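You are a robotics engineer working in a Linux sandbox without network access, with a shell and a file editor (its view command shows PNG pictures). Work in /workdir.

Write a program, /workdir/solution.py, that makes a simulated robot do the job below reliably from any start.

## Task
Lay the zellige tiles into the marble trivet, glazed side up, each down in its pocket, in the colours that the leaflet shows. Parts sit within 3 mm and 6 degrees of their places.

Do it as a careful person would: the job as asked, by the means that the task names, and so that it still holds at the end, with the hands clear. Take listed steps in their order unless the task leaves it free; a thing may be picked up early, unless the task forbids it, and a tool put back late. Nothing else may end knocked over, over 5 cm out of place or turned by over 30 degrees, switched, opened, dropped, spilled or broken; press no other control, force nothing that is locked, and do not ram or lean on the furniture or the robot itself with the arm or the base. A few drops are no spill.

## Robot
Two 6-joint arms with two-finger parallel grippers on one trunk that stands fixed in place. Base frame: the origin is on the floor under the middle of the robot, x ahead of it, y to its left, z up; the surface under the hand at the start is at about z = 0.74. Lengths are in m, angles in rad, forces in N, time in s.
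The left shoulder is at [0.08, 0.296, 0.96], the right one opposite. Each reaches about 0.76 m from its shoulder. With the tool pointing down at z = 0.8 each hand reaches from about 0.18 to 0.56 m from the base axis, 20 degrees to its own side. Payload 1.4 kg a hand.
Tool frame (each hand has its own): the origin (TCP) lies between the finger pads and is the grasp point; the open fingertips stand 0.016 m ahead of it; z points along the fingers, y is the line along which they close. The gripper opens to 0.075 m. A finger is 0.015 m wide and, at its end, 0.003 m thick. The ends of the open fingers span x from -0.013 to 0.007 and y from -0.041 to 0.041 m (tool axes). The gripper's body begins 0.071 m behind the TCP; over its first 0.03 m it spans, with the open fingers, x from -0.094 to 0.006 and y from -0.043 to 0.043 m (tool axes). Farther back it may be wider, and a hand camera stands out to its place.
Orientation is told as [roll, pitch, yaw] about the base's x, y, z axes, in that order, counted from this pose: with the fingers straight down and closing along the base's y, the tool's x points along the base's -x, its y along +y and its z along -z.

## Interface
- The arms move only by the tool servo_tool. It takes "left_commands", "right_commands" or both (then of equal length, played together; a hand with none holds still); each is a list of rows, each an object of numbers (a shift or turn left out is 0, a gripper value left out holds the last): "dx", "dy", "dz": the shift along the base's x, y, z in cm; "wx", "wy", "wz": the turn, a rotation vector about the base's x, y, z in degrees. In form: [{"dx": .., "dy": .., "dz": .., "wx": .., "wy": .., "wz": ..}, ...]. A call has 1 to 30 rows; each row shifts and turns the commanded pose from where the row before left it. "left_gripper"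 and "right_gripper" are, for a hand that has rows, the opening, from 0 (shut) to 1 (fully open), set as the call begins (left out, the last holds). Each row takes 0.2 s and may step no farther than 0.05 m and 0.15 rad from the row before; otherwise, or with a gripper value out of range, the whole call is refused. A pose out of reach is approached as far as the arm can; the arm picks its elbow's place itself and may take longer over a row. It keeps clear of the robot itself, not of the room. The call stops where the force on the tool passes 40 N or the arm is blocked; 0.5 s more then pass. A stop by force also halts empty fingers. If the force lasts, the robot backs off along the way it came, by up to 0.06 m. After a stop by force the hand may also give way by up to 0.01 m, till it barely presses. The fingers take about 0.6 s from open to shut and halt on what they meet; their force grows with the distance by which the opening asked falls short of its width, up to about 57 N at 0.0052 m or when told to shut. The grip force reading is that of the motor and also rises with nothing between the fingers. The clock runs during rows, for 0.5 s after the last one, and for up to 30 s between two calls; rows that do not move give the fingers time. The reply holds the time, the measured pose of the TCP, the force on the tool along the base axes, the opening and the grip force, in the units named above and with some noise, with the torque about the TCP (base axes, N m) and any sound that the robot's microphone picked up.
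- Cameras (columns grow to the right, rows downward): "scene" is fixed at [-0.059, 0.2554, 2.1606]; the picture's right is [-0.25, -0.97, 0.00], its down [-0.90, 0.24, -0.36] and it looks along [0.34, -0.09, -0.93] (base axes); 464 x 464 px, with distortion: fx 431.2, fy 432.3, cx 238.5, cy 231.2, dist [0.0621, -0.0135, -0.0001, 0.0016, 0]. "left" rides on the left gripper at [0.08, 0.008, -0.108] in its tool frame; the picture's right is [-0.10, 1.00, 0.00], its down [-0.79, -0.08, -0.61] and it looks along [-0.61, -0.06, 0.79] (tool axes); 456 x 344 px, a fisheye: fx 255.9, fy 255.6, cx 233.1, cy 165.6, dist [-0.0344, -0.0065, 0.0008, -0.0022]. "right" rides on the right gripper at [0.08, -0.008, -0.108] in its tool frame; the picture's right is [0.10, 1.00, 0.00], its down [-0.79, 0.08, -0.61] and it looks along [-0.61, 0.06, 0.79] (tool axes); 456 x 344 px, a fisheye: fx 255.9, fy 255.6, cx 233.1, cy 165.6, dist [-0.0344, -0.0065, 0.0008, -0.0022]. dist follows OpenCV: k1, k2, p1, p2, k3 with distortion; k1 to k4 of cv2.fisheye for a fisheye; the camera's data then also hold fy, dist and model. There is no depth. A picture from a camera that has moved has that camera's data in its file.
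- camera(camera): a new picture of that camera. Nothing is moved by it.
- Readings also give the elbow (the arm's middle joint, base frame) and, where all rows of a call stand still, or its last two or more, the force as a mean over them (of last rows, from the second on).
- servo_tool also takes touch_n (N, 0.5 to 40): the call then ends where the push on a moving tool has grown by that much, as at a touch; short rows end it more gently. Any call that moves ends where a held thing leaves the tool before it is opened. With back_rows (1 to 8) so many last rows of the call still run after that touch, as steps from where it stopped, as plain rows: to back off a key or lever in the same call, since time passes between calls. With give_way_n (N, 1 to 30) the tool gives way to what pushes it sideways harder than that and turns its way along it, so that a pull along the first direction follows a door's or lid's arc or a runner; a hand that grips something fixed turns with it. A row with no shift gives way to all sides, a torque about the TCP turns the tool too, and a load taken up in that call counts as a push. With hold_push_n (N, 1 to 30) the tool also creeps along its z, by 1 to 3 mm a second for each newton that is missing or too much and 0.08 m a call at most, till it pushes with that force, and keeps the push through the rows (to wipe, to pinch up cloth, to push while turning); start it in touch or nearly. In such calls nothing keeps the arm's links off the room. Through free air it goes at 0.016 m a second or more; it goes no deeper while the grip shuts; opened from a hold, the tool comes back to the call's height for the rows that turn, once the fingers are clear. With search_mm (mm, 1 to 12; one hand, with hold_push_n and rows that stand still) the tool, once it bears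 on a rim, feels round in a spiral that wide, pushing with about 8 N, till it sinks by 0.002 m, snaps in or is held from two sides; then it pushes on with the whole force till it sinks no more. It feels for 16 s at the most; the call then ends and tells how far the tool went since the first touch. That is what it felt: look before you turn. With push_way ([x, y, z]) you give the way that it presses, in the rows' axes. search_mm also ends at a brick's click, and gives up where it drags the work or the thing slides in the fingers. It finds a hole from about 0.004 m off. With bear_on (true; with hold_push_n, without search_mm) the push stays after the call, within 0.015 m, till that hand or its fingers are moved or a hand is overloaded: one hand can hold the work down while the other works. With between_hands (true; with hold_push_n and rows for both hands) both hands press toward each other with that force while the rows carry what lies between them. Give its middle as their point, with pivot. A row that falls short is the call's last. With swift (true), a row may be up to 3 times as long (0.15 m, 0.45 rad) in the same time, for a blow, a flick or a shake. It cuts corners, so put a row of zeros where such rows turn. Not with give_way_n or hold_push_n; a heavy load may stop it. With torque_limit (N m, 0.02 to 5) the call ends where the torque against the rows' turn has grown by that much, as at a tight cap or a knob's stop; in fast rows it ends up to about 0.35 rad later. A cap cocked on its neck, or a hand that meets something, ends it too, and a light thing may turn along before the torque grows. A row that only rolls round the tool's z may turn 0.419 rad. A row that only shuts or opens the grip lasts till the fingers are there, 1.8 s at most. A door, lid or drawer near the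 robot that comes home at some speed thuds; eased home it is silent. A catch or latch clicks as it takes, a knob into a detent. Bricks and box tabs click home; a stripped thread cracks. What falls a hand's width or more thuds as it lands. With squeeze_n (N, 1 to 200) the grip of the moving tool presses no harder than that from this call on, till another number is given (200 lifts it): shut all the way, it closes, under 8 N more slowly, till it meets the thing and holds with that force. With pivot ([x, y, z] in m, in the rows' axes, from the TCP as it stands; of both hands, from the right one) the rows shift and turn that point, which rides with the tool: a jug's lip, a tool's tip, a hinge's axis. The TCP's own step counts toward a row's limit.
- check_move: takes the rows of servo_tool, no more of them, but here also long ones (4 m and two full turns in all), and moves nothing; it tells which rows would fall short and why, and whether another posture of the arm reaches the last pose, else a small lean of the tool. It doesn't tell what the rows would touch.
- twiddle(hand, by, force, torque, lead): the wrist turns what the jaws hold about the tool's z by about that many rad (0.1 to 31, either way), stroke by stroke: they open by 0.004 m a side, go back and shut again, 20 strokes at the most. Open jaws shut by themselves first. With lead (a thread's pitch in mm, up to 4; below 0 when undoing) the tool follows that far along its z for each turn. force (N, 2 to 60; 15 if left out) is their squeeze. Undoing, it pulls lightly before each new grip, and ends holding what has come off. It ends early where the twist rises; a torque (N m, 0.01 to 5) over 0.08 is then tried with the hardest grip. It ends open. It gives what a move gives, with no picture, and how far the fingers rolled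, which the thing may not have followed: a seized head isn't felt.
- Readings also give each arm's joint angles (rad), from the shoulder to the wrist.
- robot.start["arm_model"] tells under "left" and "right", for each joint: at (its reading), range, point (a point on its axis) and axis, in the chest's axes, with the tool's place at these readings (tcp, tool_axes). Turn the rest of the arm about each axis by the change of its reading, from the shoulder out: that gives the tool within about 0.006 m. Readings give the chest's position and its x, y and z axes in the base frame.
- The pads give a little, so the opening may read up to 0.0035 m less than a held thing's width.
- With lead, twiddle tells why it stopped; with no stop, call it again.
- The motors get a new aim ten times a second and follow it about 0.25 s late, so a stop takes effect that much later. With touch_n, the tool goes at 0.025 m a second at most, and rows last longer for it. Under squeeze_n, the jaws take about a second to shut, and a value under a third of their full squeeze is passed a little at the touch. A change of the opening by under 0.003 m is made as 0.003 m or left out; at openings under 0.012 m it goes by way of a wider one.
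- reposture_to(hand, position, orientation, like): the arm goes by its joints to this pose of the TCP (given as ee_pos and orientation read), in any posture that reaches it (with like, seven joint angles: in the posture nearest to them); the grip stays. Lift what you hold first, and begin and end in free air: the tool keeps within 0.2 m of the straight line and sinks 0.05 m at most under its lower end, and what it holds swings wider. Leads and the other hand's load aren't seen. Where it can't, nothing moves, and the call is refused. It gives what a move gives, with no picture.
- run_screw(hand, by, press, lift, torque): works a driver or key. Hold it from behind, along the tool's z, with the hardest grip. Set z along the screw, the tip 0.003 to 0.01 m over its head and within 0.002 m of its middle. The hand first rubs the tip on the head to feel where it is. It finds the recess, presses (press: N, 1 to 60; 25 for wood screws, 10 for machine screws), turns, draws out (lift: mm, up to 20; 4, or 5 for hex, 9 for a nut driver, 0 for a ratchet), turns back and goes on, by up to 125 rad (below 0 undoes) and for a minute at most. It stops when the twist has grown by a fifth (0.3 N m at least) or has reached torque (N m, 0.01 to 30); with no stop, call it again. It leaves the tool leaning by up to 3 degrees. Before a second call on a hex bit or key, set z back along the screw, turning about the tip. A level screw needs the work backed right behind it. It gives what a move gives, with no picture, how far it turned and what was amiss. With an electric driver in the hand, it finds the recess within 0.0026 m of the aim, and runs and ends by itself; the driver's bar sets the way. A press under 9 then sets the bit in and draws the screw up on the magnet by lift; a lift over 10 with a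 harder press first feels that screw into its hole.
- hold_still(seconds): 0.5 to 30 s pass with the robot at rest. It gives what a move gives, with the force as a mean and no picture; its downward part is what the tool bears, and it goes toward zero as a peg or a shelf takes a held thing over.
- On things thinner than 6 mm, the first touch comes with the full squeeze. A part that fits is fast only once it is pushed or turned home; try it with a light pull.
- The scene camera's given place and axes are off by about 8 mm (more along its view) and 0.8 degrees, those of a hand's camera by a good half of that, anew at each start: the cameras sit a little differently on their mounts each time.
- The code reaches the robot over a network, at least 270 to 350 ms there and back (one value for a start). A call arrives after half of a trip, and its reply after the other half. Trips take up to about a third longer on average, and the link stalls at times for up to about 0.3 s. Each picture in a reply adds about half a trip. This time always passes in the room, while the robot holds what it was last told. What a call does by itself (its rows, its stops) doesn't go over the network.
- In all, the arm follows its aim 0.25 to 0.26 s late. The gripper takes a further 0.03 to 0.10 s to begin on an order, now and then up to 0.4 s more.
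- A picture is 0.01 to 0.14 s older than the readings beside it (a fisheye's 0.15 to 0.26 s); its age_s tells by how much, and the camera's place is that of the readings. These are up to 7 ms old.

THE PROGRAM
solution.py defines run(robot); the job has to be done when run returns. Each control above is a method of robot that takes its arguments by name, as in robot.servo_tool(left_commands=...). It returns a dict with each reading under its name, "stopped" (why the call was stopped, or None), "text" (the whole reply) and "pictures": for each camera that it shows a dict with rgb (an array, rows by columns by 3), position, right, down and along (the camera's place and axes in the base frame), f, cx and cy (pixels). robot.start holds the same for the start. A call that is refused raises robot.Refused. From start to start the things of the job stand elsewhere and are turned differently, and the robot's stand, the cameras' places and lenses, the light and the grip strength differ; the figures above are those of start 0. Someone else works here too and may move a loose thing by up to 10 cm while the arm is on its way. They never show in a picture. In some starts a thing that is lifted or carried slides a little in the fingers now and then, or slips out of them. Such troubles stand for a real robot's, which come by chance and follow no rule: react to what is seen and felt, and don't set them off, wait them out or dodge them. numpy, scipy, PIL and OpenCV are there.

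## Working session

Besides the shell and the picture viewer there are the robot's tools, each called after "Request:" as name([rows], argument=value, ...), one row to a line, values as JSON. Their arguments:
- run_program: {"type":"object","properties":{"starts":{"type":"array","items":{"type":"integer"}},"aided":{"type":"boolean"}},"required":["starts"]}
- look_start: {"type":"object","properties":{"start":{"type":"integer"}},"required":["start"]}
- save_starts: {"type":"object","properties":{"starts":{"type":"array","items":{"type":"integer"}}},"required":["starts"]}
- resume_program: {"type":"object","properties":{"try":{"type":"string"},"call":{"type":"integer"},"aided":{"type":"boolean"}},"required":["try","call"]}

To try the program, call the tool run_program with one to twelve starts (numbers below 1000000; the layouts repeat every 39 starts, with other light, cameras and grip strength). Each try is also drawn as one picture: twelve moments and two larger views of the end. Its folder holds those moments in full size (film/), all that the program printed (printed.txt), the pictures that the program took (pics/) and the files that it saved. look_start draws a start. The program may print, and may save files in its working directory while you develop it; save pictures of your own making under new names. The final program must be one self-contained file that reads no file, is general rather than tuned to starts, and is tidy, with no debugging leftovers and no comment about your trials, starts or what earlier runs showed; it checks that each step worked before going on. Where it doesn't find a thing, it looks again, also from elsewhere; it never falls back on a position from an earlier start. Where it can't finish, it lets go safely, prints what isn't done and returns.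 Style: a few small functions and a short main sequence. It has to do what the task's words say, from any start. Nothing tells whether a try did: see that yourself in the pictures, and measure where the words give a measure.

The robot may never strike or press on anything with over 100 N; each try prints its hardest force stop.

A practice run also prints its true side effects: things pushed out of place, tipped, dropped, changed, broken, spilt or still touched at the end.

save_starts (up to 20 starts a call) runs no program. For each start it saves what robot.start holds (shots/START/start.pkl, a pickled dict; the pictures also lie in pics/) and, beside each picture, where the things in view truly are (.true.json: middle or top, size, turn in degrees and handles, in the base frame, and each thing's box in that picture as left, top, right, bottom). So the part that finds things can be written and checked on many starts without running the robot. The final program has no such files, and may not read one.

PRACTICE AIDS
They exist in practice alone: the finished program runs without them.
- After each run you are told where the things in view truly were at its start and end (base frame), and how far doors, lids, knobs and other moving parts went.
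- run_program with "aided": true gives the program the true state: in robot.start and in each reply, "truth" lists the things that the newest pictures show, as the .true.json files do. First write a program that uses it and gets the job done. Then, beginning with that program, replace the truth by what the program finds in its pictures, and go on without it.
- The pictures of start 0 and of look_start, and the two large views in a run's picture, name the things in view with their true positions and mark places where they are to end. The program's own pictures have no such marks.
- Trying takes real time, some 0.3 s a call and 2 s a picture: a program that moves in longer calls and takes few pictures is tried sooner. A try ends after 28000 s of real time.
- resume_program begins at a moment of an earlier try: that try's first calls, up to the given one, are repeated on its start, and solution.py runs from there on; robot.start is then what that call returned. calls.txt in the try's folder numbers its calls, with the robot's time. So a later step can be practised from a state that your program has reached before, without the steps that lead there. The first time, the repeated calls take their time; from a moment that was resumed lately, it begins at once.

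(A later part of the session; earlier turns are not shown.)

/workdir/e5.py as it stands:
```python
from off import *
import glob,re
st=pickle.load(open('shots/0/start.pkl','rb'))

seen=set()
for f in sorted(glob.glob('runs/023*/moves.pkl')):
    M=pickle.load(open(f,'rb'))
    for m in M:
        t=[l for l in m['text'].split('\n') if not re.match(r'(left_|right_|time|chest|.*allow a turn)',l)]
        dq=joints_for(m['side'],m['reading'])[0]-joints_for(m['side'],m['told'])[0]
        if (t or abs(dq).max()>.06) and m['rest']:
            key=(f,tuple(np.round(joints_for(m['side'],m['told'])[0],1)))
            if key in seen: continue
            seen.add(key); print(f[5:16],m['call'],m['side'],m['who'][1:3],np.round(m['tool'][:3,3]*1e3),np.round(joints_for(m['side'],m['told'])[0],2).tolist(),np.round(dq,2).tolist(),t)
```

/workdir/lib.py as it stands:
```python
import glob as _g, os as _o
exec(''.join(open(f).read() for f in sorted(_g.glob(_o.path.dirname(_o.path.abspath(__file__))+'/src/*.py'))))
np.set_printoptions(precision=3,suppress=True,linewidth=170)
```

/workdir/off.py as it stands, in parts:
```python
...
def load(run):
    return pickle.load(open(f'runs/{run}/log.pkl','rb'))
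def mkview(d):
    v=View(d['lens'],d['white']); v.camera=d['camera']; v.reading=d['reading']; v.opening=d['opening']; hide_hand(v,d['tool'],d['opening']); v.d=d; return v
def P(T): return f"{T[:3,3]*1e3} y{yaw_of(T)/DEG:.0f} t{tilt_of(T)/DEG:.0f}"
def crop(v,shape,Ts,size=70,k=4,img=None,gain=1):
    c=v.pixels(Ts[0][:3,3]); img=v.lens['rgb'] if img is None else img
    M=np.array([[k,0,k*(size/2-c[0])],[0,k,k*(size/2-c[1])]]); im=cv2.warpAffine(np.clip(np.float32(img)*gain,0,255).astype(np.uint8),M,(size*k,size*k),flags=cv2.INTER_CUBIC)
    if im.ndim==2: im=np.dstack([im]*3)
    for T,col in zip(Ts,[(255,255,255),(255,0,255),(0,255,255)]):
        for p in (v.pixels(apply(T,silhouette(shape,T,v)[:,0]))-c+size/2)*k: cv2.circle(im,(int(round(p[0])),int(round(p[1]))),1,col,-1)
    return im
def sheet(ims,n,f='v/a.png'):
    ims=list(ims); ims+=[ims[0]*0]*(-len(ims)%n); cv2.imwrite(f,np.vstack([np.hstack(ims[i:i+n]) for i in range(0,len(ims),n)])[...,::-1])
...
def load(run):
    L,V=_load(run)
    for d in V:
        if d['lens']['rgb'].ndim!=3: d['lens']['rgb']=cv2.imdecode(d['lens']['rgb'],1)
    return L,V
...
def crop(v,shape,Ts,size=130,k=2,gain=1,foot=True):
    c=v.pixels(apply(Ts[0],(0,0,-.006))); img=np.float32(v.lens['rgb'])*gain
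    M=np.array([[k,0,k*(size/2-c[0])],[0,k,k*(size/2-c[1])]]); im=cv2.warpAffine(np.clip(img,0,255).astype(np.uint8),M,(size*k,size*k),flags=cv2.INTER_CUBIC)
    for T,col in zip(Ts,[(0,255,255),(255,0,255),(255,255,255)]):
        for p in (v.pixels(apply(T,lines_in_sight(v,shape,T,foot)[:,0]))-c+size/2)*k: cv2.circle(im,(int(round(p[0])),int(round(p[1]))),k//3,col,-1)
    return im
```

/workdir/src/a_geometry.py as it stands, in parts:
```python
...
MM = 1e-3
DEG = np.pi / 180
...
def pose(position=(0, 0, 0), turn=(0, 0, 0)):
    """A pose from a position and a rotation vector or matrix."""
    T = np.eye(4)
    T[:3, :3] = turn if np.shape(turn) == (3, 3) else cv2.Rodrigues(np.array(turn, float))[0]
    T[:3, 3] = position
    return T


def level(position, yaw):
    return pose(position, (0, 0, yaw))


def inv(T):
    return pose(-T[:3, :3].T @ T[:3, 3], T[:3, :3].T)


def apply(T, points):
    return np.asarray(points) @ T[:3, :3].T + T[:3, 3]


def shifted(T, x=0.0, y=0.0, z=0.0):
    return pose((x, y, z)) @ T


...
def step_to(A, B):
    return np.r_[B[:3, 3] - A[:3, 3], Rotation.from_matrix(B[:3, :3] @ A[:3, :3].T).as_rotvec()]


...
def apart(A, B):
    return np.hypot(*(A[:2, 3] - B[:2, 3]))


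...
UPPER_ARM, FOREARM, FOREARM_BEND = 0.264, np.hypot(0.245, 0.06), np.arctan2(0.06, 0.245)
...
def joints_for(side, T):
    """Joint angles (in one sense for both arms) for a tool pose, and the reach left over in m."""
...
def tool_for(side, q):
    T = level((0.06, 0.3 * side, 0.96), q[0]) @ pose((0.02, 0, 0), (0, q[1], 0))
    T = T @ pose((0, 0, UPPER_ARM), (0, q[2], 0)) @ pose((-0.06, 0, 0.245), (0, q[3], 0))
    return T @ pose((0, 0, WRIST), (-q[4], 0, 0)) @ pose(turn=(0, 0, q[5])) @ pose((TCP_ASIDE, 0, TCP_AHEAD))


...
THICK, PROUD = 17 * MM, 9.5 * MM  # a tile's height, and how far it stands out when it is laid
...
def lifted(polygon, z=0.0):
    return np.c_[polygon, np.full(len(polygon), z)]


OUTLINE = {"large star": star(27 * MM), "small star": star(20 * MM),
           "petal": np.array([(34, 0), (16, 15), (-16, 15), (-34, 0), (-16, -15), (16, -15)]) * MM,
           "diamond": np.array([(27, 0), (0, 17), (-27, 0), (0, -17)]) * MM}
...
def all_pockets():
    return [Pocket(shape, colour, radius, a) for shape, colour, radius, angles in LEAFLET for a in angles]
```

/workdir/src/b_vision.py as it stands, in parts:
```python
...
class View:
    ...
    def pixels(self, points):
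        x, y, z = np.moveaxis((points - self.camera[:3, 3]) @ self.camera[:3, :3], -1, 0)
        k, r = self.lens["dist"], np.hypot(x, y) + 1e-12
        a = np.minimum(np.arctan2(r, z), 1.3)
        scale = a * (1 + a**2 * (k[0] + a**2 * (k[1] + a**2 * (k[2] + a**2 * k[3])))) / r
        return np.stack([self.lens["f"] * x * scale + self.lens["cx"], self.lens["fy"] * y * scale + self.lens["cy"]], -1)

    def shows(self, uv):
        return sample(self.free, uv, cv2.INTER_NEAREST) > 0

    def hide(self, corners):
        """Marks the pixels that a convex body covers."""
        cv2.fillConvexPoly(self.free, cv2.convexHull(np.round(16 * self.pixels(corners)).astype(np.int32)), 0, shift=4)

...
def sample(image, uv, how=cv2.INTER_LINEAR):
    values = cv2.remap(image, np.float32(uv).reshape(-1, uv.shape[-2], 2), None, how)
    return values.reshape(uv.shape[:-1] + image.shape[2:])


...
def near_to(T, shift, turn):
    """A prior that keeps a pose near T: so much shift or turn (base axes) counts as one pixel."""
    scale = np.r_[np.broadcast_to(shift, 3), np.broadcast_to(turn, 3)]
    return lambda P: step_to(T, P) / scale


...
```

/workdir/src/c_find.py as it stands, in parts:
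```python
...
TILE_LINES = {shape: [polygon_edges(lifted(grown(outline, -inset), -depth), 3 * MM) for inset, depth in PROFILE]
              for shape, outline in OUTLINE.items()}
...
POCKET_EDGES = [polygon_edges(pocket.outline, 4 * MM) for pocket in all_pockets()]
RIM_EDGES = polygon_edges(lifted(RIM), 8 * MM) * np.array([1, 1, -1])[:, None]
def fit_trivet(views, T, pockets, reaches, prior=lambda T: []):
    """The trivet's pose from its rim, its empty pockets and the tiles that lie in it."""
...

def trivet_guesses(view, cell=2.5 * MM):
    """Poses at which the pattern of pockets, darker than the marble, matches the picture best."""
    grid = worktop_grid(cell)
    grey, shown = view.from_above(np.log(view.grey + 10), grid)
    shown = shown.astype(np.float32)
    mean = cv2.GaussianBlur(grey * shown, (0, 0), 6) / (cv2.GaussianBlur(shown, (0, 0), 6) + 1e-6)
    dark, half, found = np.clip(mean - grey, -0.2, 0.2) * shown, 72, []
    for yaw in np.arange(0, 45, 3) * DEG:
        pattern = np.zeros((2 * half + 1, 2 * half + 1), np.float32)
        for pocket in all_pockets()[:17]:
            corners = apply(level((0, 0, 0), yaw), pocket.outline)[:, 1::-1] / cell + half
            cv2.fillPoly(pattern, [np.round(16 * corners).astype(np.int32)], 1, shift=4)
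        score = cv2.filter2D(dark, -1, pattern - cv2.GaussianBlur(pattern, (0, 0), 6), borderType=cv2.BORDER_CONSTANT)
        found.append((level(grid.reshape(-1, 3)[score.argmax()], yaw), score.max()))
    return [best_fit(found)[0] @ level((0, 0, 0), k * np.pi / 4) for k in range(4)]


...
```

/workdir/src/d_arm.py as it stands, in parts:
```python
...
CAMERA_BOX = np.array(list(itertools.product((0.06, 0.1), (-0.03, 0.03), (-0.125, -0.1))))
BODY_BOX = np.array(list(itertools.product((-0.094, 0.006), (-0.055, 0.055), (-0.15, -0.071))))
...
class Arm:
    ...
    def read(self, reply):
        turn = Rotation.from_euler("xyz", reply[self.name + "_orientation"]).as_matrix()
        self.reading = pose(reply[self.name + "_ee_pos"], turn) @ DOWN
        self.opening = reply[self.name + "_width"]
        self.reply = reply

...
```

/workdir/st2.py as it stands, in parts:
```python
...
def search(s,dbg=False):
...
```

Request:
run_program(starts=[3], aided=true)

```text
start 3: the program ran to its end; ended at 88 s after 239 calls; force stops 0; side effects: none; picture: runs/024_start3/film.png
truly, at the start (base frame, m): marble trivet middle [0.51, 0.03, 0.75], turned -78.0 degrees; large star tile middle [0.468, 0.383, 0.756], turned 166.0 degrees; petal tile middle [0.399, 0.517, 0.756], turned 133.0 degrees; diamond tile middle [0.366, 0.425, 0.756], turned 31.0 degrees; petal tile middle [0.533, 0.5, 0.756], turned -90.0 degrees; diamond tile middle [0.533, -0.34, 0.756], turned -87.0 degrees; petal tile middle [0.278, 0.362, 0.748], turned 70.0 degrees; diamond tile middle [0.465, -0.24, 0.756], turned -87.0 degrees; petal tile middle [0.533, 0.3, 0.756], turned -93.0 degrees; diamond tile middle [0.479, 0.476, 0.756], turned -85.0 degrees; petal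 tile middle [0.465, -0.34, 0.756], turned -93.0 degrees; diamond tile middle [0.444, -0.463, 0.756], turned -176.0 degrees; petal tile middle [0.533, -0.24, 0.756], turned -90.0 degrees; diamond tile middle [0.428, 0.282, 0.756], turned -28.0 degrees; petal tile middle [0.295, -0.275, 0.748], turned 114.0 degrees; diamond tile middle [0.533, 0.4, 0.756], turned -87.0 degrees
truly, at the end (base frame, m): marble trivet middle [0.51, 0.03, 0.75], turned -78.0 degrees; large star tile middle [0.468, 0.383, 0.756], turned 166.0 degrees; petal tile middle [0.399, 0.517, 0.756], turned 133.0 degrees; diamond tile middle [0.366, 0.425, 0.756], turned 31.0 degrees; petal tile middle [0.533, 0.5, 0.756], turned -90.0 degrees; diamond tile middle [0.533, -0.34, 0.756], turned -87.0 degrees; petal tile middle [0.278, 0.362, 0.748], turned 70.0 degrees; diamond tile middle [0.465, -0.24, 0.756], turned -87.0 degrees; petal tile middle [0.533, 0.3, 0.756], turned -93.0 degrees; diamond tile middle [0.479, 0.476, 0.756], turned -85.0 degrees; petal tile middle [0.465, -0.34, 0.756], turned -93.0 degrees; diamond tile middle [0.444, -0.463, 0.756], turned -176.0 degrees; petal tile middle [0.533, -0.24, 0.756], turned -90.0 degrees; diamond tile middle [0.428, 0.282, 0.756], turned -28.0 degrees; petal tile middle [0.295, -0.275, 0.748], turned 114.0 degrees; diamond tile middle [0.533, 0.4, 0.756], turned -87.0 degrees
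```

```bash
cd /workdir && cat > e6.py <<'E'
from off import *
import re
O=pickle.load(open('runs/024_start3/probe.pkl','rb'))
print(O[40][-1][:500]); print(O[150][-1][:500])
E
python3 e6.py
```

```text
every row is in reach
left hand would fall short: row 27, 28, 29, 30 (row 27: joint 6 at its end (1 is at the shoulder); short by 0.005 m and 0.0 rad; no clear posture reaches the last pose from here; it does with the tool turned by [0.052, 0.471, -0.209] rad about the base axes)
```

```bash
cd /workdir && cat > e6.py <<'E'
from off import *
import re,collections
O=pickle.load(open('runs/024_start3/probe.pkl','rb'))
why=collections.Counter(); rows=[]
for lean,head,y,z,way,ok,t in O:
    m=re.search(r'\(row (\d+): (.*?);',t)
    if not m: continue
    k=int(m[1])-1
    if not ok[k]: continue
    why[m[2]]+=1
    T=way[k]; cam=apply(T,(0.08,0,-.108)); 
    rows.append((m[2][-12:],lean,head,y,z,k,np.round(T[0,3]*1e3),np.round(cam*1e3).tolist(),np.round(joints_for(1,T)[0],2).tolist()))
print(why)
for r in rows:
    if r[4]<.8: print(*r)
E
python3 e6.py | cut -c1-150 | head -50
```

```text
Counter({"the arm would meet the robot's body": 186})
robot's body 0 0 0.2 0.749 27 184.0 [104.0, 200.0, 873.0] [-0.54, 0.17, 2.67, 0.31, 0.0, -0.54]
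robot's body 0 0 0.3 0.749 25 200.0 [120.0, 300.0, 873.0] [0.0, 0.13, 2.71, 0.3, 0.0, 0.0]
robot's body 0 0 0.4 0.749 29 168.0 [88.0, 400.0, 873.0] [0.58, 0.12, 2.72, 0.3, 0.0, 0.58]
robot's body 0 -45 -0.1 0.749 15 208.0 [151.0, -43.0, 873.0] [-1.18, 0.97, 1.27, 0.9, 0.0, -0.39]
robot's body 0 -45 0.0 0.749 24 208.0 [151.0, 57.0, 873.0] [-1.07, 0.67, 1.84, 0.63, 0.0, -0.29]
robot's body 0 -45 0.1 0.749 24 208.0 [151.0, 157.0, 873.0] [-0.91, 0.44, 2.25, 0.45, 0.0, -0.13]
robot's body 0 -45 0.2 0.749 24 208.0 [151.0, 257.0, 873.0] [-0.63, 0.24, 2.56, 0.34, 0.0, 0.15]
robot's body 0 -45 0.3 0.749 24 208.0 [151.0, 357.0, 873.0] [-0.17, 0.12, 2.72, 0.3, 0.0, 0.61]
robot's body 0 -45 0.4 0.749 24 208.0 [151.0, 457.0, 873.0] [0.37, 0.16, 2.68, 0.31, 0.0, 1.15]
robot's body 0 -45 0.5 0.749 28 176.0 [119.0, 557.0, 873.0] [0.85, 0.25, 2.55, 0.34, 0.0, 1.64]
robot's body 0 45 -0.1 0.749 24 208.0 [151.0, -157.0, 873.0] [-1.12, 0.77, 1.65, 0.72, 0.0, -1.9]
robot's body 0 45 0.0 0.749 24 208.0 [151.0, -57.0, 873.0] [-0.98, 0.52, 2.11, 0.51, 0.0, -1.77]
robot's body 0 45 0.1 0.749 24 208.0 [151.0, 43.0, 873.0] [-0.76, 0.31, 2.46, 0.37, 0.0, -1.54]
robot's body 0 45 0.2 0.749 24 208.0 [151.0, 143.0, 873.0] [-0.37, 0.16, 2.68, 0.31, 0.0, -1.15]
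robot's body 0 45 0.3 0.749 24 208.0 [151.0, 243.0, 873.0] [0.17, 0.12, 2.72, 0.3, 0.0, -0.61]
robot's body 0 45 0.4 0.749 25 200.0 [143.0, 343.0, 873.0] [0.65, 0.23, 2.58, 0.33, 0.0, -0.13]
robot's body 0 -90 -0.1 0.749 16 216.0 [216.0, -20.0, 873.0] [-1.23, 0.98, 1.24, 0.92, 0.0, 0.34]
robot's body 0 -90 0.0 0.749 22 224.0 [224.0, 80.0, 873.0] [-1.13, 0.68, 1.82, 0.64, 0.0, 0.44]
robot's body 0 -90 0.1 0.749 22 224.0 [224.0, 180.0, 873.0] [-0.98, 0.44, 2.25, 0.46, 0.0, 0.59]
robot's body 0 -90 0.2 0.749 22 224.0 [224.0, 280.0, 873.0] [-0.72, 0.23, 2.57, 0.34, 0.0, 0.85]
robot's body 0 -90 0.3 0.749 22 224.0 [224.0, 380.0, 873.0] [-0.26, 0.09, 2.77, 0.29, 0.0, 1.31]
robot's body 0 -90 0.4 0.749 22 224.0 [224.0, 480.0, 873.0] [0.33, 0.1, 2.75, 0.29, 0.0, 1.9]
robot's body 0 90 0.2 0.749 22 224.0 [224.0, 120.0, 873.0] [-0.33, 0.1, 2.75, 0.29, 0.0, -1.9]
robot's body 0 90 0.3 0.749 22 224.0 [224.0, 220.0, 873.0] [0.26, 0.09, 2.77, 0.29, 0.0, -1.31]
robot's body 0 90 0.4 0.749 22 224.0 [224.0, 320.0, 873.0] [0.72, 0.23, 2.57, 0.34, 0.0, -0.85]
robot's body 20 0 -0.1 0.749 13 293.0 [181.0, -100.0, 841.0] [-1.07, 0.87, 1.44, 0.66, 0.31, -1.05]
robot's body 20 0 0.0 0.749 13 293.0 [181.0, 0.0, 841.0] [-0.94, 0.59, 1.95, 0.39, 0.28, -0.91]
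robot's body 20 0 0.1 0.749 13 293.0 [181.0, 100.0, 841.0] [-0.74, 0.38, 2.32, 0.18, 0.23, -0.71]
robot's body 20 0 0.2 0.749 13 293.0 [181.0, 200.0, 841.0] [-0.43, 0.21, 2.58, 0.03, 0.14, -0.41]
robot's body 20 0 0.3 0.749 12 301.0 [189.0, 300.0, 841.0] [0.0, 0.17, 2.65, -0.02, 0.0, 0.0]
robot's body 20 0 0.4 0.749 12 301.0 [189.0, 400.0, 841.0] [0.42, 0.24, 2.55, 0.03, -0.14, 0.4]
robot's body 20 -45 -0.1 0.749 18 254.0 [175.0, -19.0, 841.0] [-1.13, 0.74, 1.69, 0.38, 0.12, -0.32]
robot's body 20 -45 0.0 0.749 18 254.0 [175.0, 81.0, 841.0] [-1.0, 0.49, 2.15, 0.16, 0.07, -0.21]
robot's body 20 -45 0.1 0.749 18 254.0 [175.0, 181.0, 841.0] [-0.8, 0.27, 2.5, 0.02, 0.0, -0.01]
robot's body 20 -45 0.2 0.749 18 254.0 [175.0, 281.0, 841.0] [-0.44, 0.1, 2.73, -0.02, -0.11, 0.32]
robot's body 20 -45 0.3 0.749 18 254.0 [175.0, 381.0, 841.0] [0.07, 0.05, 2.78, 0.08, -0.26, 0.83]
robot's body 20 -45 0.4 0.749 22 222.0 [143.0, 481.0, 841.0] [0.64, 0.1, 2.7, 0.29, -0.35, 1.42]
robot's body 20 -45 0.5 0.749 28 174.0 [95.0, 581.0, 841.0] [1.12, 0.29, 2.45, 0.52, -0.33, 1.93]
robot's body 20 45 -0.1 0.749 15 270.0 [191.0, -181.0, 841.0] [-1.12, 0.96, 1.26, 1.04, 0.33, -1.93]
robot's body 20 45 0.0 0.749 16 270.0 [191.0, -81.0, 841.0] [-1.01, 0.65, 1.84, 0.73, 0.34, -1.8]
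robot's body 20 45 0.1 0.749 16 270.0 [191.0, 19.0, 841.0] [-0.82, 0.41, 2.25, 0.49, 0.35, -1.61]
robot's body 20 45 0.2 0.749 16 270.0 [191.0, 119.0, 841.0] [-0.52, 0.22, 2.55, 0.28, 0.34, -1.29]
robot's body 20 45 0.3 0.749 16 270.0 [191.0, 219.0, 841.0] [-0.07, 0.1, 2.71, 0.09, 0.26, -0.82]
robot's body 20 45 0.4 0.749 16 270.0 [191.0, 319.0, 841.0] [0.41, 0.15, 2.67, -0.0, 0.13, -0.35]
robot's body 20 45 0.5 0.749 16 270.0 [191.0, 419.0, 841.0] [0.75, 0.31, 2.45, 0.04, 0.01, -0.03]
robot's body 20 -90 -0.1 0.749 22 224.0 [224.0, 15.0, 841.0] [-1.16, 0.71, 1.76, 0.36, -0.14, 0.38]
robot's body 20 -90 0.0 0.749 22 224.0 [224.0, 115.0, 841.0] [-1.04, 0.46, 2.2, 0.18, -0.17, 0.5]
robot's body 20 -90 0.1 0.749 22 224.0 [224.0, 215.0, 841.0] [-0.84, 0.24, 2.54, 0.1, -0.23, 0.7]
robot's body 20 -90 0.2 0.749 22 224.0 [224.0, 315.0, 841.0] [-0.46, 0.06, 2.75, 0.17, -0.31, 1.08]
```

```bash
cd /workdir && cat > e6.py <<'E'
from off import *
import re,collections
O=pickle.load(open('runs/024_start3/probe.pkl','rb'))
bl=[];fr=[]
for lean,head,y,z,way,ok,t in O:
    m=re.search(r'\(row (\d+): (.*?);',t); k=int(m[1])-1 if m else len(way)
    if m and ok[k]: bl.append((lean,head,y,z,way[k]))
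    fr+=[(lean,head,y,z,T) for T,o in zip(way[:k],ok) if o]
pts=np.r_[CAMERA_BOX,BODY_BOX]
def mx(T,zt):
    p=apply(T,pts); p=p[p[:,2]<zt]; return p[:,0].min() if len(p) else 1
for zt in (.86,.88,.9,.93,2):
    v=np.array([mx(b[-1],zt) for b in bl]); X=v.max(); f=np.array([mx(b[-1],zt) for b in fr])
    print(zt,'X0',round(X,3),'lost',(f<X+.008).sum(),len(f),bl[v.argmax()][:4])
d=collections.defaultdict(list)
for b in bl: d[b[3],b[0],b[1]].append(round(mx(b[-1],2)*1e3))
for k,v in d.items(): print(k,max(v),end='; ')
E
python3 e6.py
```

```text
0.86 X0 1.0 lost 4854 4854 (0, 0, 0.3, 0.81)
0.88 X0 1.0 lost 4854 4854 (0, 0, 0.3, 0.81)
0.9 X0 0.218 lost 2645 4854 (0, 0, 0.3, 0.81)
0.93 X0 0.169 lost 1453 4854 (0, -90, 0.0, 0.749)
2 X0 0.169 lost 1453 4854 (0, -90, 0.0, 0.749)
(0.749, 0, 0) 100; (0.81, 0, 0) 124; (0.749, 0, -45) 116; (0.81, 0, -45) 108; (0.749, 0, 45) 116; (0.81, 0, 45) 108; (0.749, 0, -90) 169; (0.81, 0, -90) 153; (0.749, 0, 90) 169; (0.81, 0, 90) 153; (0.749, 20, 0) 164; (0.81, 20, 0) 100; (0.749, 20, -45) 136; (0.81, 20, -45) 88; (0.749, 20, 45) 152; (0.81, 20, 45) 88; (0.749, 20, -90) 169; (0.81, 20, -90) 153; (0.749, 20, 90) 169; (0.81, 20, 90) 153; (0.749, 34, 0) 162; (0.81, 34, 0) 98; (0.749, 34, -45) 139; (0.81, 34, -45) 91; (0.749, 34, 45) 147; (0.81, 34, 45) 91; (0.749, 34, -90) 161; (0.81, 34, -90) 161; (0.749, 34, 90) 161; (0.81, 34, 90) 161; (0.749, 45, 0) 155; (0.81, 45, 0) 163; (0.749, 45, -45) 134; (0.81, 45, -45) 134; (0.749, 45, 45) 150; (0.81, 45, 45) 150; (0.749, 45, -90) 161; (0.81, 45, -90) 161; (0.749, 45, 90) 161; (0.81, 45, 90) 161; 
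```

```bash
cd /workdir && python3 e5.py 2>&1 | grep start30 | cut -c1-330 | head -3; cat >> e6.py <<'E'
print()
for zt in (.845,.855,.865):
    rest=[b for b in bl if apply(b[-1],BODY_BOX)[:,0].min()>.17]
    lo=[];hi=[]
    for b in rest:
        p=apply(b[-1],CAMERA_BOX); x=p[:,0].min(); (lo if p[:,2].min()<zt else hi).append(round(x*1e3))
    print(zt,max(lo),max(hi))
E
python3 e6.py | tail -3; grep -n -A22 'call 62[0-9]\|t=1[34]' runs/023_start28/trace.txt | grep -v '^[0-9]*-       ' | head -0; grep -v '^       \|^    trivet\|^    see\|^    locate' runs/023_start28/trace.txt | sed -n '/call 423/,/call 767/p' | grep 'TROUBLE\|->\|insert\|offset\|survey' | cut -c1-130 | tail -32
```

```text
023_start30 22 -1 ['travel', 'study_trivet'] [ 529. -174.  851.] [0.18, 0.99, 0.91, 1.44, 0.5, -1.96] [-0.0, -0.01, 0.01, -0.1, -0.01, 0.01] []
023_start30 25 -1 ['rise', 'recover'] [ 541. -172.  863.] [0.18, 0.98, 0.87, 1.5, 0.5, -1.96] [-0.0, -0.01, 0.01, -0.16, -0.01, 0.01] []
023_start30 51 -1 ['rise', 'recover'] [ 547. -170.  864.] [0.18, 1.0, 0.85, 1.51, 0.5, -1.96] [-0.0, -0.01, 0.01, -0.17, -0.01, 0.01] []
0.845 164 124
0.855 164 124
0.865 164 124
!! TROUBLE the trivet is not where it was call 423
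    -> table [ 310.  -251.7  757. ] y-23 t0
survey: loose 8 laid 11 trivet [472.2 -92.2 760. ] y2 t0 call 462 v124
    -> yellow diamond at 0 degrees [571.1 -89.4 769.5] y2 t0
   insert False [1.9 1.9 7.5 0.4 0.7 0.2] F [2.4 0.8 9.1] w27.8
   insert True [-0.4 -0.4  0.6 -0.2 -0.1 -0.3] F [ 0.1 -0.6  8.5] w27.8
    offset_in v151 0.89 [-0.1  0.4 -0.  -0.  -0.  -1.6]  err[ -1.6 -19.7   2.5] tilt 0/0
    -> black diamond at 135 degrees [400.2 -24.2 769.5] y-43 t0
   insert True [ 0.5 -0.3  1.3  0.1 -0.6 -0.1] F [-3.6  4.3  7.7] w27.8
    offset_in v161 0.96 [-0.4  0.5 -0.   0.  -0.   0.2]  err[ -4.9 -16.1   0.3] tilt 0/0
    -> black diamond at 225 degrees [ 404.2 -164.1  769.5] y47 t0
   insert True [ 0.5  0.8 -0.2 -0.6  0.2  0.2] F [-1.3  0.6 10. ] w27.8
    offset_in v168 0.81 [ 0.  -0.4 -0.  -0.   0.  -1.2]  err[ -8.4 -15.9   0.6] tilt 0/0
    -> black diamond at 315 degrees [ 544.1 -160.2  769.5] y-43 t0
   insert True [ 0.2 -0.8 -0.1  0.1  1.  -0.3] F [ 1.5 -0.4  7. ] w27.8
    offset_in v174 0.87 [-0.5 -0.4 -0.   0.   0.  -2.1] 
    -> black diamond at 45 degrees [540.2 -20.2 769.5] y47 t0
   insert True [ 0.6  0.5 -0.3  0.2  0.1  0.1] F [-2.7  1.9  8.3] w27.8
    offset_in v179 0.94 [-0.1 -0.4  0.   0.   0.   1.5]  err[ -1.8 -21.9   1.3] tilt 0/0
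    -> red small star at 180 degrees [318.2 -96.5 769.5] y2 t0
   insert True [-0.2 -0.6  0.3 -0.4  0.  -0.1] F [-2.9 -1.7  7.8] w35.9
    offset_in v187 0.88 [-0.6 -1.5  0.   0.  -0.  -0.4] 
    -> red small star at 0 degrees [626.1 -87.8 769.5] y2 t0
!! TROUBLE the trivet is not where it was call 662
    -> table [ 445.2 -460.3  764.8] y-45 t0
survey: loose 1 laid 18 trivet [471.9 -91.6 760. ] y2 t0 call 701 v193
    -> red small star at 0 degrees [625.9 -86.7 769.5] y2 t0
   insert True [ 0.4  0.6  0.  -0.1  0.1  0.2] F [-7.  -2.4  4. ] w35.9
!! TROUBLE the trivet is not where it was call 731
survey: loose 2 laid 17 trivet [471.9 -91.7 760. ] y2 t0 call 762 v214
!! TROUBLE the yellow diamond is not where it seemed to be call 767
```

```bash
cd /workdir && cat > e7.py <<'E'
from off import *
L,V=load('023_start10'); ims=[]
for l in L:
    if l['kind']=='locate' and l['view'] in (70,125,151,152,180,181):
        d=V[l['view']]; v=mkview(d); ims.append(crop(v,l['shape'],[l['guess'],l['T']],size=200,k=2)); print(l['view'],P(l['guess']),P(d['tool']))
sheet(ims,3)
for q in ([0.18,0.98,0.92,1.34,0.49,-1.96],[0.18,0.98,0.92,1.44,0.49,-1.96],[0,.98,.92,1.47,0,0],[0,.98,.92,1.3,0,-1.96],[0,.98,.92,1.3,-.5,-1.96],[0,.98,.92,1.0,.5,-1.96],[0,.98,.92,1.3,.5,-1.36]):
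    T = level((0.06, 0.3, 0.96), q[0]) @ pose((0.02, 0, 0), (0, q[1], 0))@ pose((0, 0, UPPER_ARM), (0, q[2], 0)) @ pose((-0.06, 0, 0.245))
    print(q,apply(inv(T)@tool_for(1,q),[(0.08,0,-.108),(-.044,.06,-.1),(-.044,-.06,-.1)]).ravel()*1e3)
M=pickle.load(open('runs/023_start30/moves.pkl','rb'))
for m in M:
    if m['call'] in (21,22,25): print(m['force'],[l for l in m['text'].split('\n') if 'right_torque' in l or 'sound' in l])
E
python3 e7.py
```

```text
70 [379.1 269.2 759.9] y-1 t8 [370.  267.4 782.3] y178 t138
125 [269.9  69.1 753.1] y68 t0 [267.9  64.1 780.1] y-113 t160
151 [311.  147.5 756. ] y0 t0 [308.5 148.2 781.3] y180 t160
152 [304.6 150.  756. ] y2 t0 [300.8 150.2 780.1] y-178 t160
180 [306.9 151.9 753. ] y45 t0 [303.5 147.3 780.4] y-135 t146
[0.18, 0.98, 0.92, 1.34, 0.49, -1.96] [163.9 -73.8  86.9 152.1  11.1 -21.3 105.9  51.3  81.9]
[0.18, 0.98, 0.92, 1.44, 0.49, -1.96] [171.8 -73.8  70.1 149.2  11.1 -36.4 113.5  51.3  70.9]
[0, 0.98, 0.92, 1.47, 0, 0] [ 144.1    0.  -110.1  139.6   60.    14.1  139.6  -60.    14.1]
[0, 0.98, 0.92, 1.3, 0, -1.96] [ 114.9 -114.7   80.7  150.   -22.8  -16.   120.3   22.8   91. ]
[0, 0.98, 0.92, 1.3, -0.5, -1.96] [  55.  -128.6   64.1  131.7  -51.8  -21.1  123.   -11.8   91.8]
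[0, 0.98, 0.92, 1.0, 0.5, -1.96] [126.2 -72.7 136.9 150.4  11.8  30.6  72.1  51.8 112.2]
[0, 0.98, 0.92, 1.3, 0.5, -1.36] [183.6 -78.5  24.  137.3  42.8 -22.8 117.5  20.8  93.5]
[1.6, -0.4, 0.5] ['right_torque: [-0.05, 0.01, -0.03]']
[-7.4, -0.5, -1.0] ['right_torque: [0.04, -0.47, -0.05]']
[-7.4, 0.9, -2.6] ['right_torque: [0.09, -0.76, -0.02]']
```

View /workdir/v/a.png

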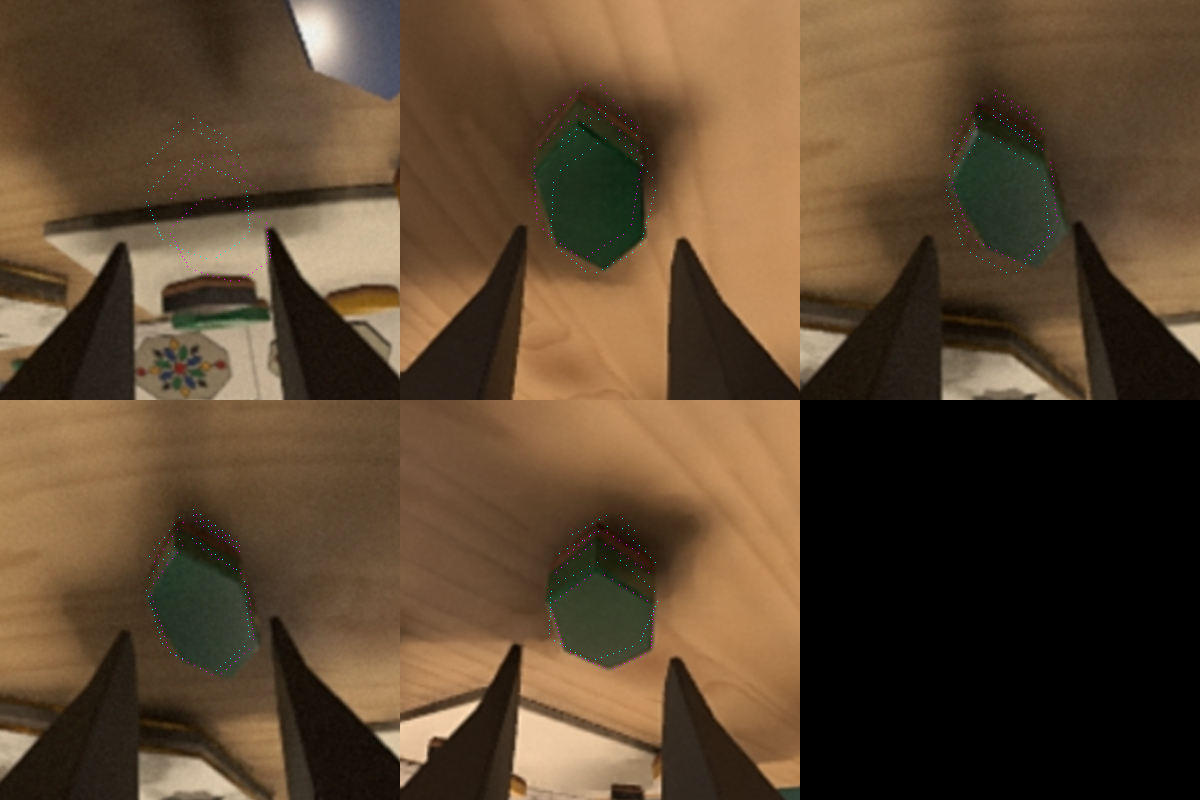

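```bash
cd /workdir && ls runs/023_start30/film | head -20; python3 -c "
import cv2,glob,numpy as np
f=sorted(glob.glob('runs/023_start30/film/*')); im=cv2.imread(f[-1]); print(f[-1],im.shape); im2=cv2.imread(f[-2]); print(im2.shape)
h=600; cv2.imwrite('v/a.png',np.hstack([cv2.resize(i,(int(i.shape[1]*h/i.shape[0]),h)) for i in (im,im2)]))"
```

```text
00_0s.png
01_26s.png
02_58s.png
03_78s.png
04_102s.png
05_134s.png
06_172s.png
07_223s.png
08_280s.png
09_341s.png
10_430s.png
11_528s.png
runs/023_start30/film/11_528s.png (400, 640, 3)
(400, 640, 3)
```

View /workdir/v/a.png

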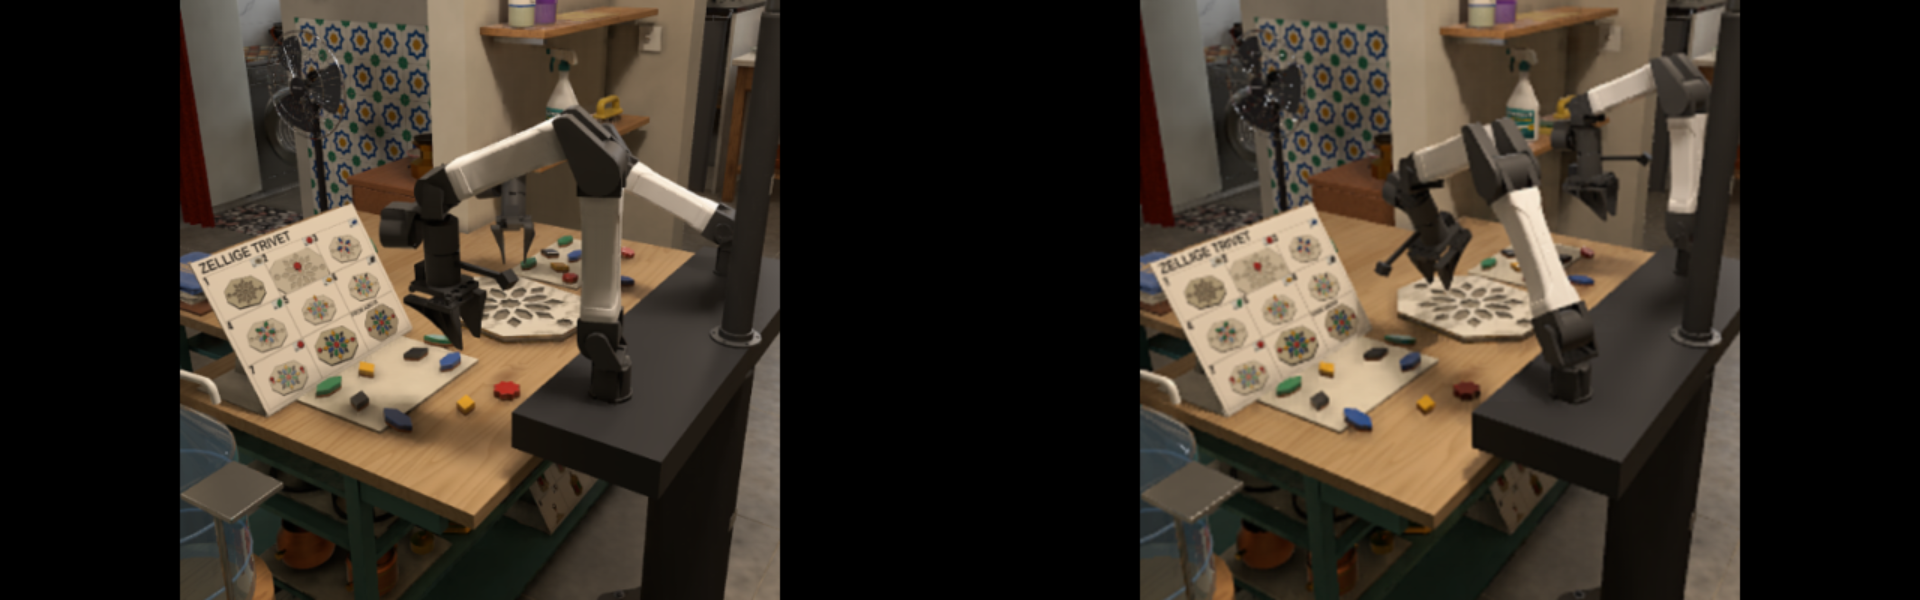

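```bash
cd /workdir && grep -h bearings runs/01[5-7]_start30/trace.txt runs/023*/trace.txt | cut -c1-230; python3 - <<'E'
import pickle,glob,numpy as np
for f in sorted(glob.glob('runs/023*/moves.pkl')):
    M=pickle.load(open(f,'rb'))
    print(f[5:16],[ (s,np.round(max((m['q'] for m in M if m['side']==s),key=lambda q:q[4]),2)[3:].tolist()) for s in (1,-1)])
E
```

```text
bearings [509.5 127.7 760. ] y101 t0 [array([-0.8,  0.2,  1.1, -2. , -0. , -0.1, -1.9,  4. ,  3.6,  0. , -0.7]), array([-1.1,  0.8,  0.4,  1. ,  2.2,  6.1,  1.9, -4. , -0.7, -0.4, -1.1])]
bearings [560.  -13.2 760. ] y103 t0 [array([ 1.1,  0.5,  0.4,  1.1, -0.7,  0.1,  1.7,  1. , -0.8,  0.1, -0.8]), array([ 0.9,  0.4,  0.1, -1.6, -0.5,  3.5, -1.7, -1. , -0.8, -0.2, -0.7])]
bearings [503.7  37.8 760. ] y103 t0 [array([ 0.8,  0.7,  0.9,  1.6, -0.6,  2.4,  0.9,  0.8, -2.1,  0.2, -1.1]), array([ 0.4,  0.8,  0.1, -0.1,  1.6, -0.3, -0.9, -0.8,  0.3, -0.4, -0.8])]
bearings [472.1 -92.9 760. ] y2 t0 [array([-1.6,  0.5,  0.3, -2.7, -2.1, -1.2, -2.7,  1.7,  0.2,  0.3, -1. ]), array([-1.8,  0.6,  1.2,  2.8, -0.8, -1. ,  2.7, -1.7,  0.4, -0.3, -0.9])]
bearings [506.6  23.3 760. ] y101 t0 [array([-1.2,  0.5,  0.7, -1.3,  1.4, -2.2, -2. , -0.3,  2.1,  0.2, -1. ]), array([-1.3,  0.7,  1. ,  1.5,  0.7,  0.7,  2. ,  0.3, -1.8,  0.1, -1. ])]
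    self.get_bearings()
  File "solution.py", line 1024, in get_bearings
023_start0/ [(1, [0.93, 1.43, 1.07, -1.96]), (-1, [1.64, 1.29, 1.5, 0.49])]
023_start10 [(1, [1.64, 1.29, 1.48, 0.59]), (-1, [1.62, 1.34, 1.46, 0.52])]
023_start11 [(1, [0.66, 1.33, 1.83, 1.37]), (-1, [0.61, 1.4, 1.79, 1.12])]
023_start28 [(1, [0.58, 1.41, 2.07, 1.55]), (-1, [1.03, 1.38, 1.08, -1.96])]
023_start3/ [(1, [0.63, 1.46, 1.3, -1.81]), (-1, [0.54, 1.44, 1.05, -1.56])]
023_start30 [(1, [0.56, 1.32, 2.05, 1.18]), (-1, [0.92, 1.34, 1.09, -1.96])]grep: runs/01[5-7]_start30/trace.txt: No such file or directory
```

```bash
cd /workdir && python3 - <<'E'
p='src/c_find.py'; s=open(p).read()
s=s.replace('''def trivet_guesses(''','''def search_trivet(view, T, pockets):
    """The trivet's pose in one view, within some millimetres of T; and how well it fits."""
    lines = [RIM_EDGES]
    for edges, pocket in zip(POCKET_EDGES, pockets):
        top = TILE_LINES[pocket.shape][0] @ pocket.seat[:3, :3].T + [pocket.seat[:3, 3], (0, 0, 0), (0, 0, 0)]
        lines.append(top if pocket.filled else edges)
    points, along, _ = np.moveaxis(np.concatenate(lines), 1, 0)
    uv, ahead = view.pixels(apply(T, np.array([points, points + MM * along])))
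    way = ((ahead - uv) @ (1, 1j))[view.shows(uv)]
    shifts = np.mgrid[-7:7.1, -7:7.1, -4.5:4.6:1.5].reshape(3, -1).T * MM
    grain = cv2.GaussianBlur(view.grain, (0, 0), 1.5) * view.free[..., None]
    seen = sample(grain, view.pixels(apply(T, points[view.shows(uv)]) + shifts[:, None])) @ (1, 1j)
    guess = shifted(T, *shifts[(seen @ (abs(way) / way) ** 2).real.argmax()])
    return fit_trivet([view], guess, pockets, (5, 3.5, 2.5, 2), near_to(guess, 0.5 * MM, 0.05 * DEG))


def trivet_guesses(''')
open(p,'w').write(s)
E
cat > e8.py <<'E'
from off import *
import time,sys
res=[]
for run in ['023_start3','023_start10','023_start28','023_start11','023_start0']:
    L,V=load(run); old=[];new=[];big=[]; t0=time.time(); out=[]
    for k,l in enumerate(L):
        if l['kind']!='trivet' or len(l['views'])>1: continue
        d=V[l['views'][0]]; v=mkview(d); pk=all_pockets()
        for p,f in zip(pk,l['filled']): p.filled=f
        see=L[k-1] if L[k-1]['kind']=='see' and L[k-1]['view']==l['views'][0] else None
        if see: v.hide(apply(see['T'], np.concatenate([lifted(1.1 * OUTLINE[see['shape']], z) for z in (0, -THICK)])))
        T,sh=search_trivet(v,l['guess'],pk); old.append(l['share']); new.append(sh)
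        dd=step_to(l['T'],T)*U
        if abs(dd[:3]).max()>.7: big.append(f"v{l['views'][0]} {l['share']:.2f}>{sh:.2f} {dd[:3]}")
        if see and d['who']=='insert':
            p=min(pk,key=lambda p:apart(T@p.seat,see['T'])); res.append((run,d,see,T@p.seat,p.kind))
    print(run,len(old),f'{(time.time()-t0)/len(old):.2f}s',np.round(np.sort(old)[:5],2).tolist(),np.round(np.sort(new)[:5],2).tolist(),big[:10])
pickle.dump(res,open('seated.pkl','wb'))
E
python3 e8.py
```

```text
023_start3 115 0.09s [0.55, 0.56, 0.57, 0.57, 0.57] [0.54, 0.54, 0.56, 0.57, 0.59] ['v23 0.97>0.97 [-0.6 -0.6  1. ]']
023_start10 135 0.09s [0.6, 0.62, 0.62, 0.62, 0.62] [0.62, 0.62, 0.62, 0.63, 0.63] ['v97 0.93>0.94 [-0.6 -0.6  0.7]', 'v273 0.65>0.68 [-0.1 -0.7 -0.1]', 'v275 0.62>0.68 [-0.1 -0.8 -0.1]', 'v281 0.79>0.77 [-0.2 -0.1 -1. ]']
023_start28 127 0.09s [0.15, 0.17, 0.2, 0.28, 0.44] [0.52, 0.53, 0.59, 0.59, 0.6] ['v17 0.99>0.99 [ 0.5 -1.  -1.2]', 'v122 0.15>0.67 [6.  0.  1.2]', 'v128 0.82>0.85 [ 0.2 -0.8 -1.3]', 'v140 0.61>0.65 [ 0.7  0.3 -0.5]', 'v191 0.20>0.60 [ 2.8 -1.5  1.3]', 'v197 0.75>0.78 [ 0.3 -0.7 -1.7]', 'v210 0.47>0.60 [ 1.  -0.2  0.2]', 'v211 0.45>0.59 [ 0.9 -0.5  0.3]', 'v212 0.55>0.61 [ 0.8  0.1 -0.2]', 'v213 0.17>0.53 [ 4.2 -1.8  2.7]']
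023_start11 44 0.07s [0.84, 0.85, 0.85, 0.85, 0.85] [0.84, 0.84, 0.85, 0.85, 0.86] ['v78 0.94>0.93 [ 0.5  0.5 -0.7]', 'v118 0.93>0.93 [ 0.4  0.5 -0.8]']
023_start0 42 0.08s [0.91, 0.92, 0.92, 0.93, 0.93] [0.91, 0.92, 0.92, 0.92, 0.93] ['v115 0.96>0.97 [ 0.6 -1.  -0.9]', 'v131 0.96>0.96 [ 0.5 -0.8 -0.7]']
```

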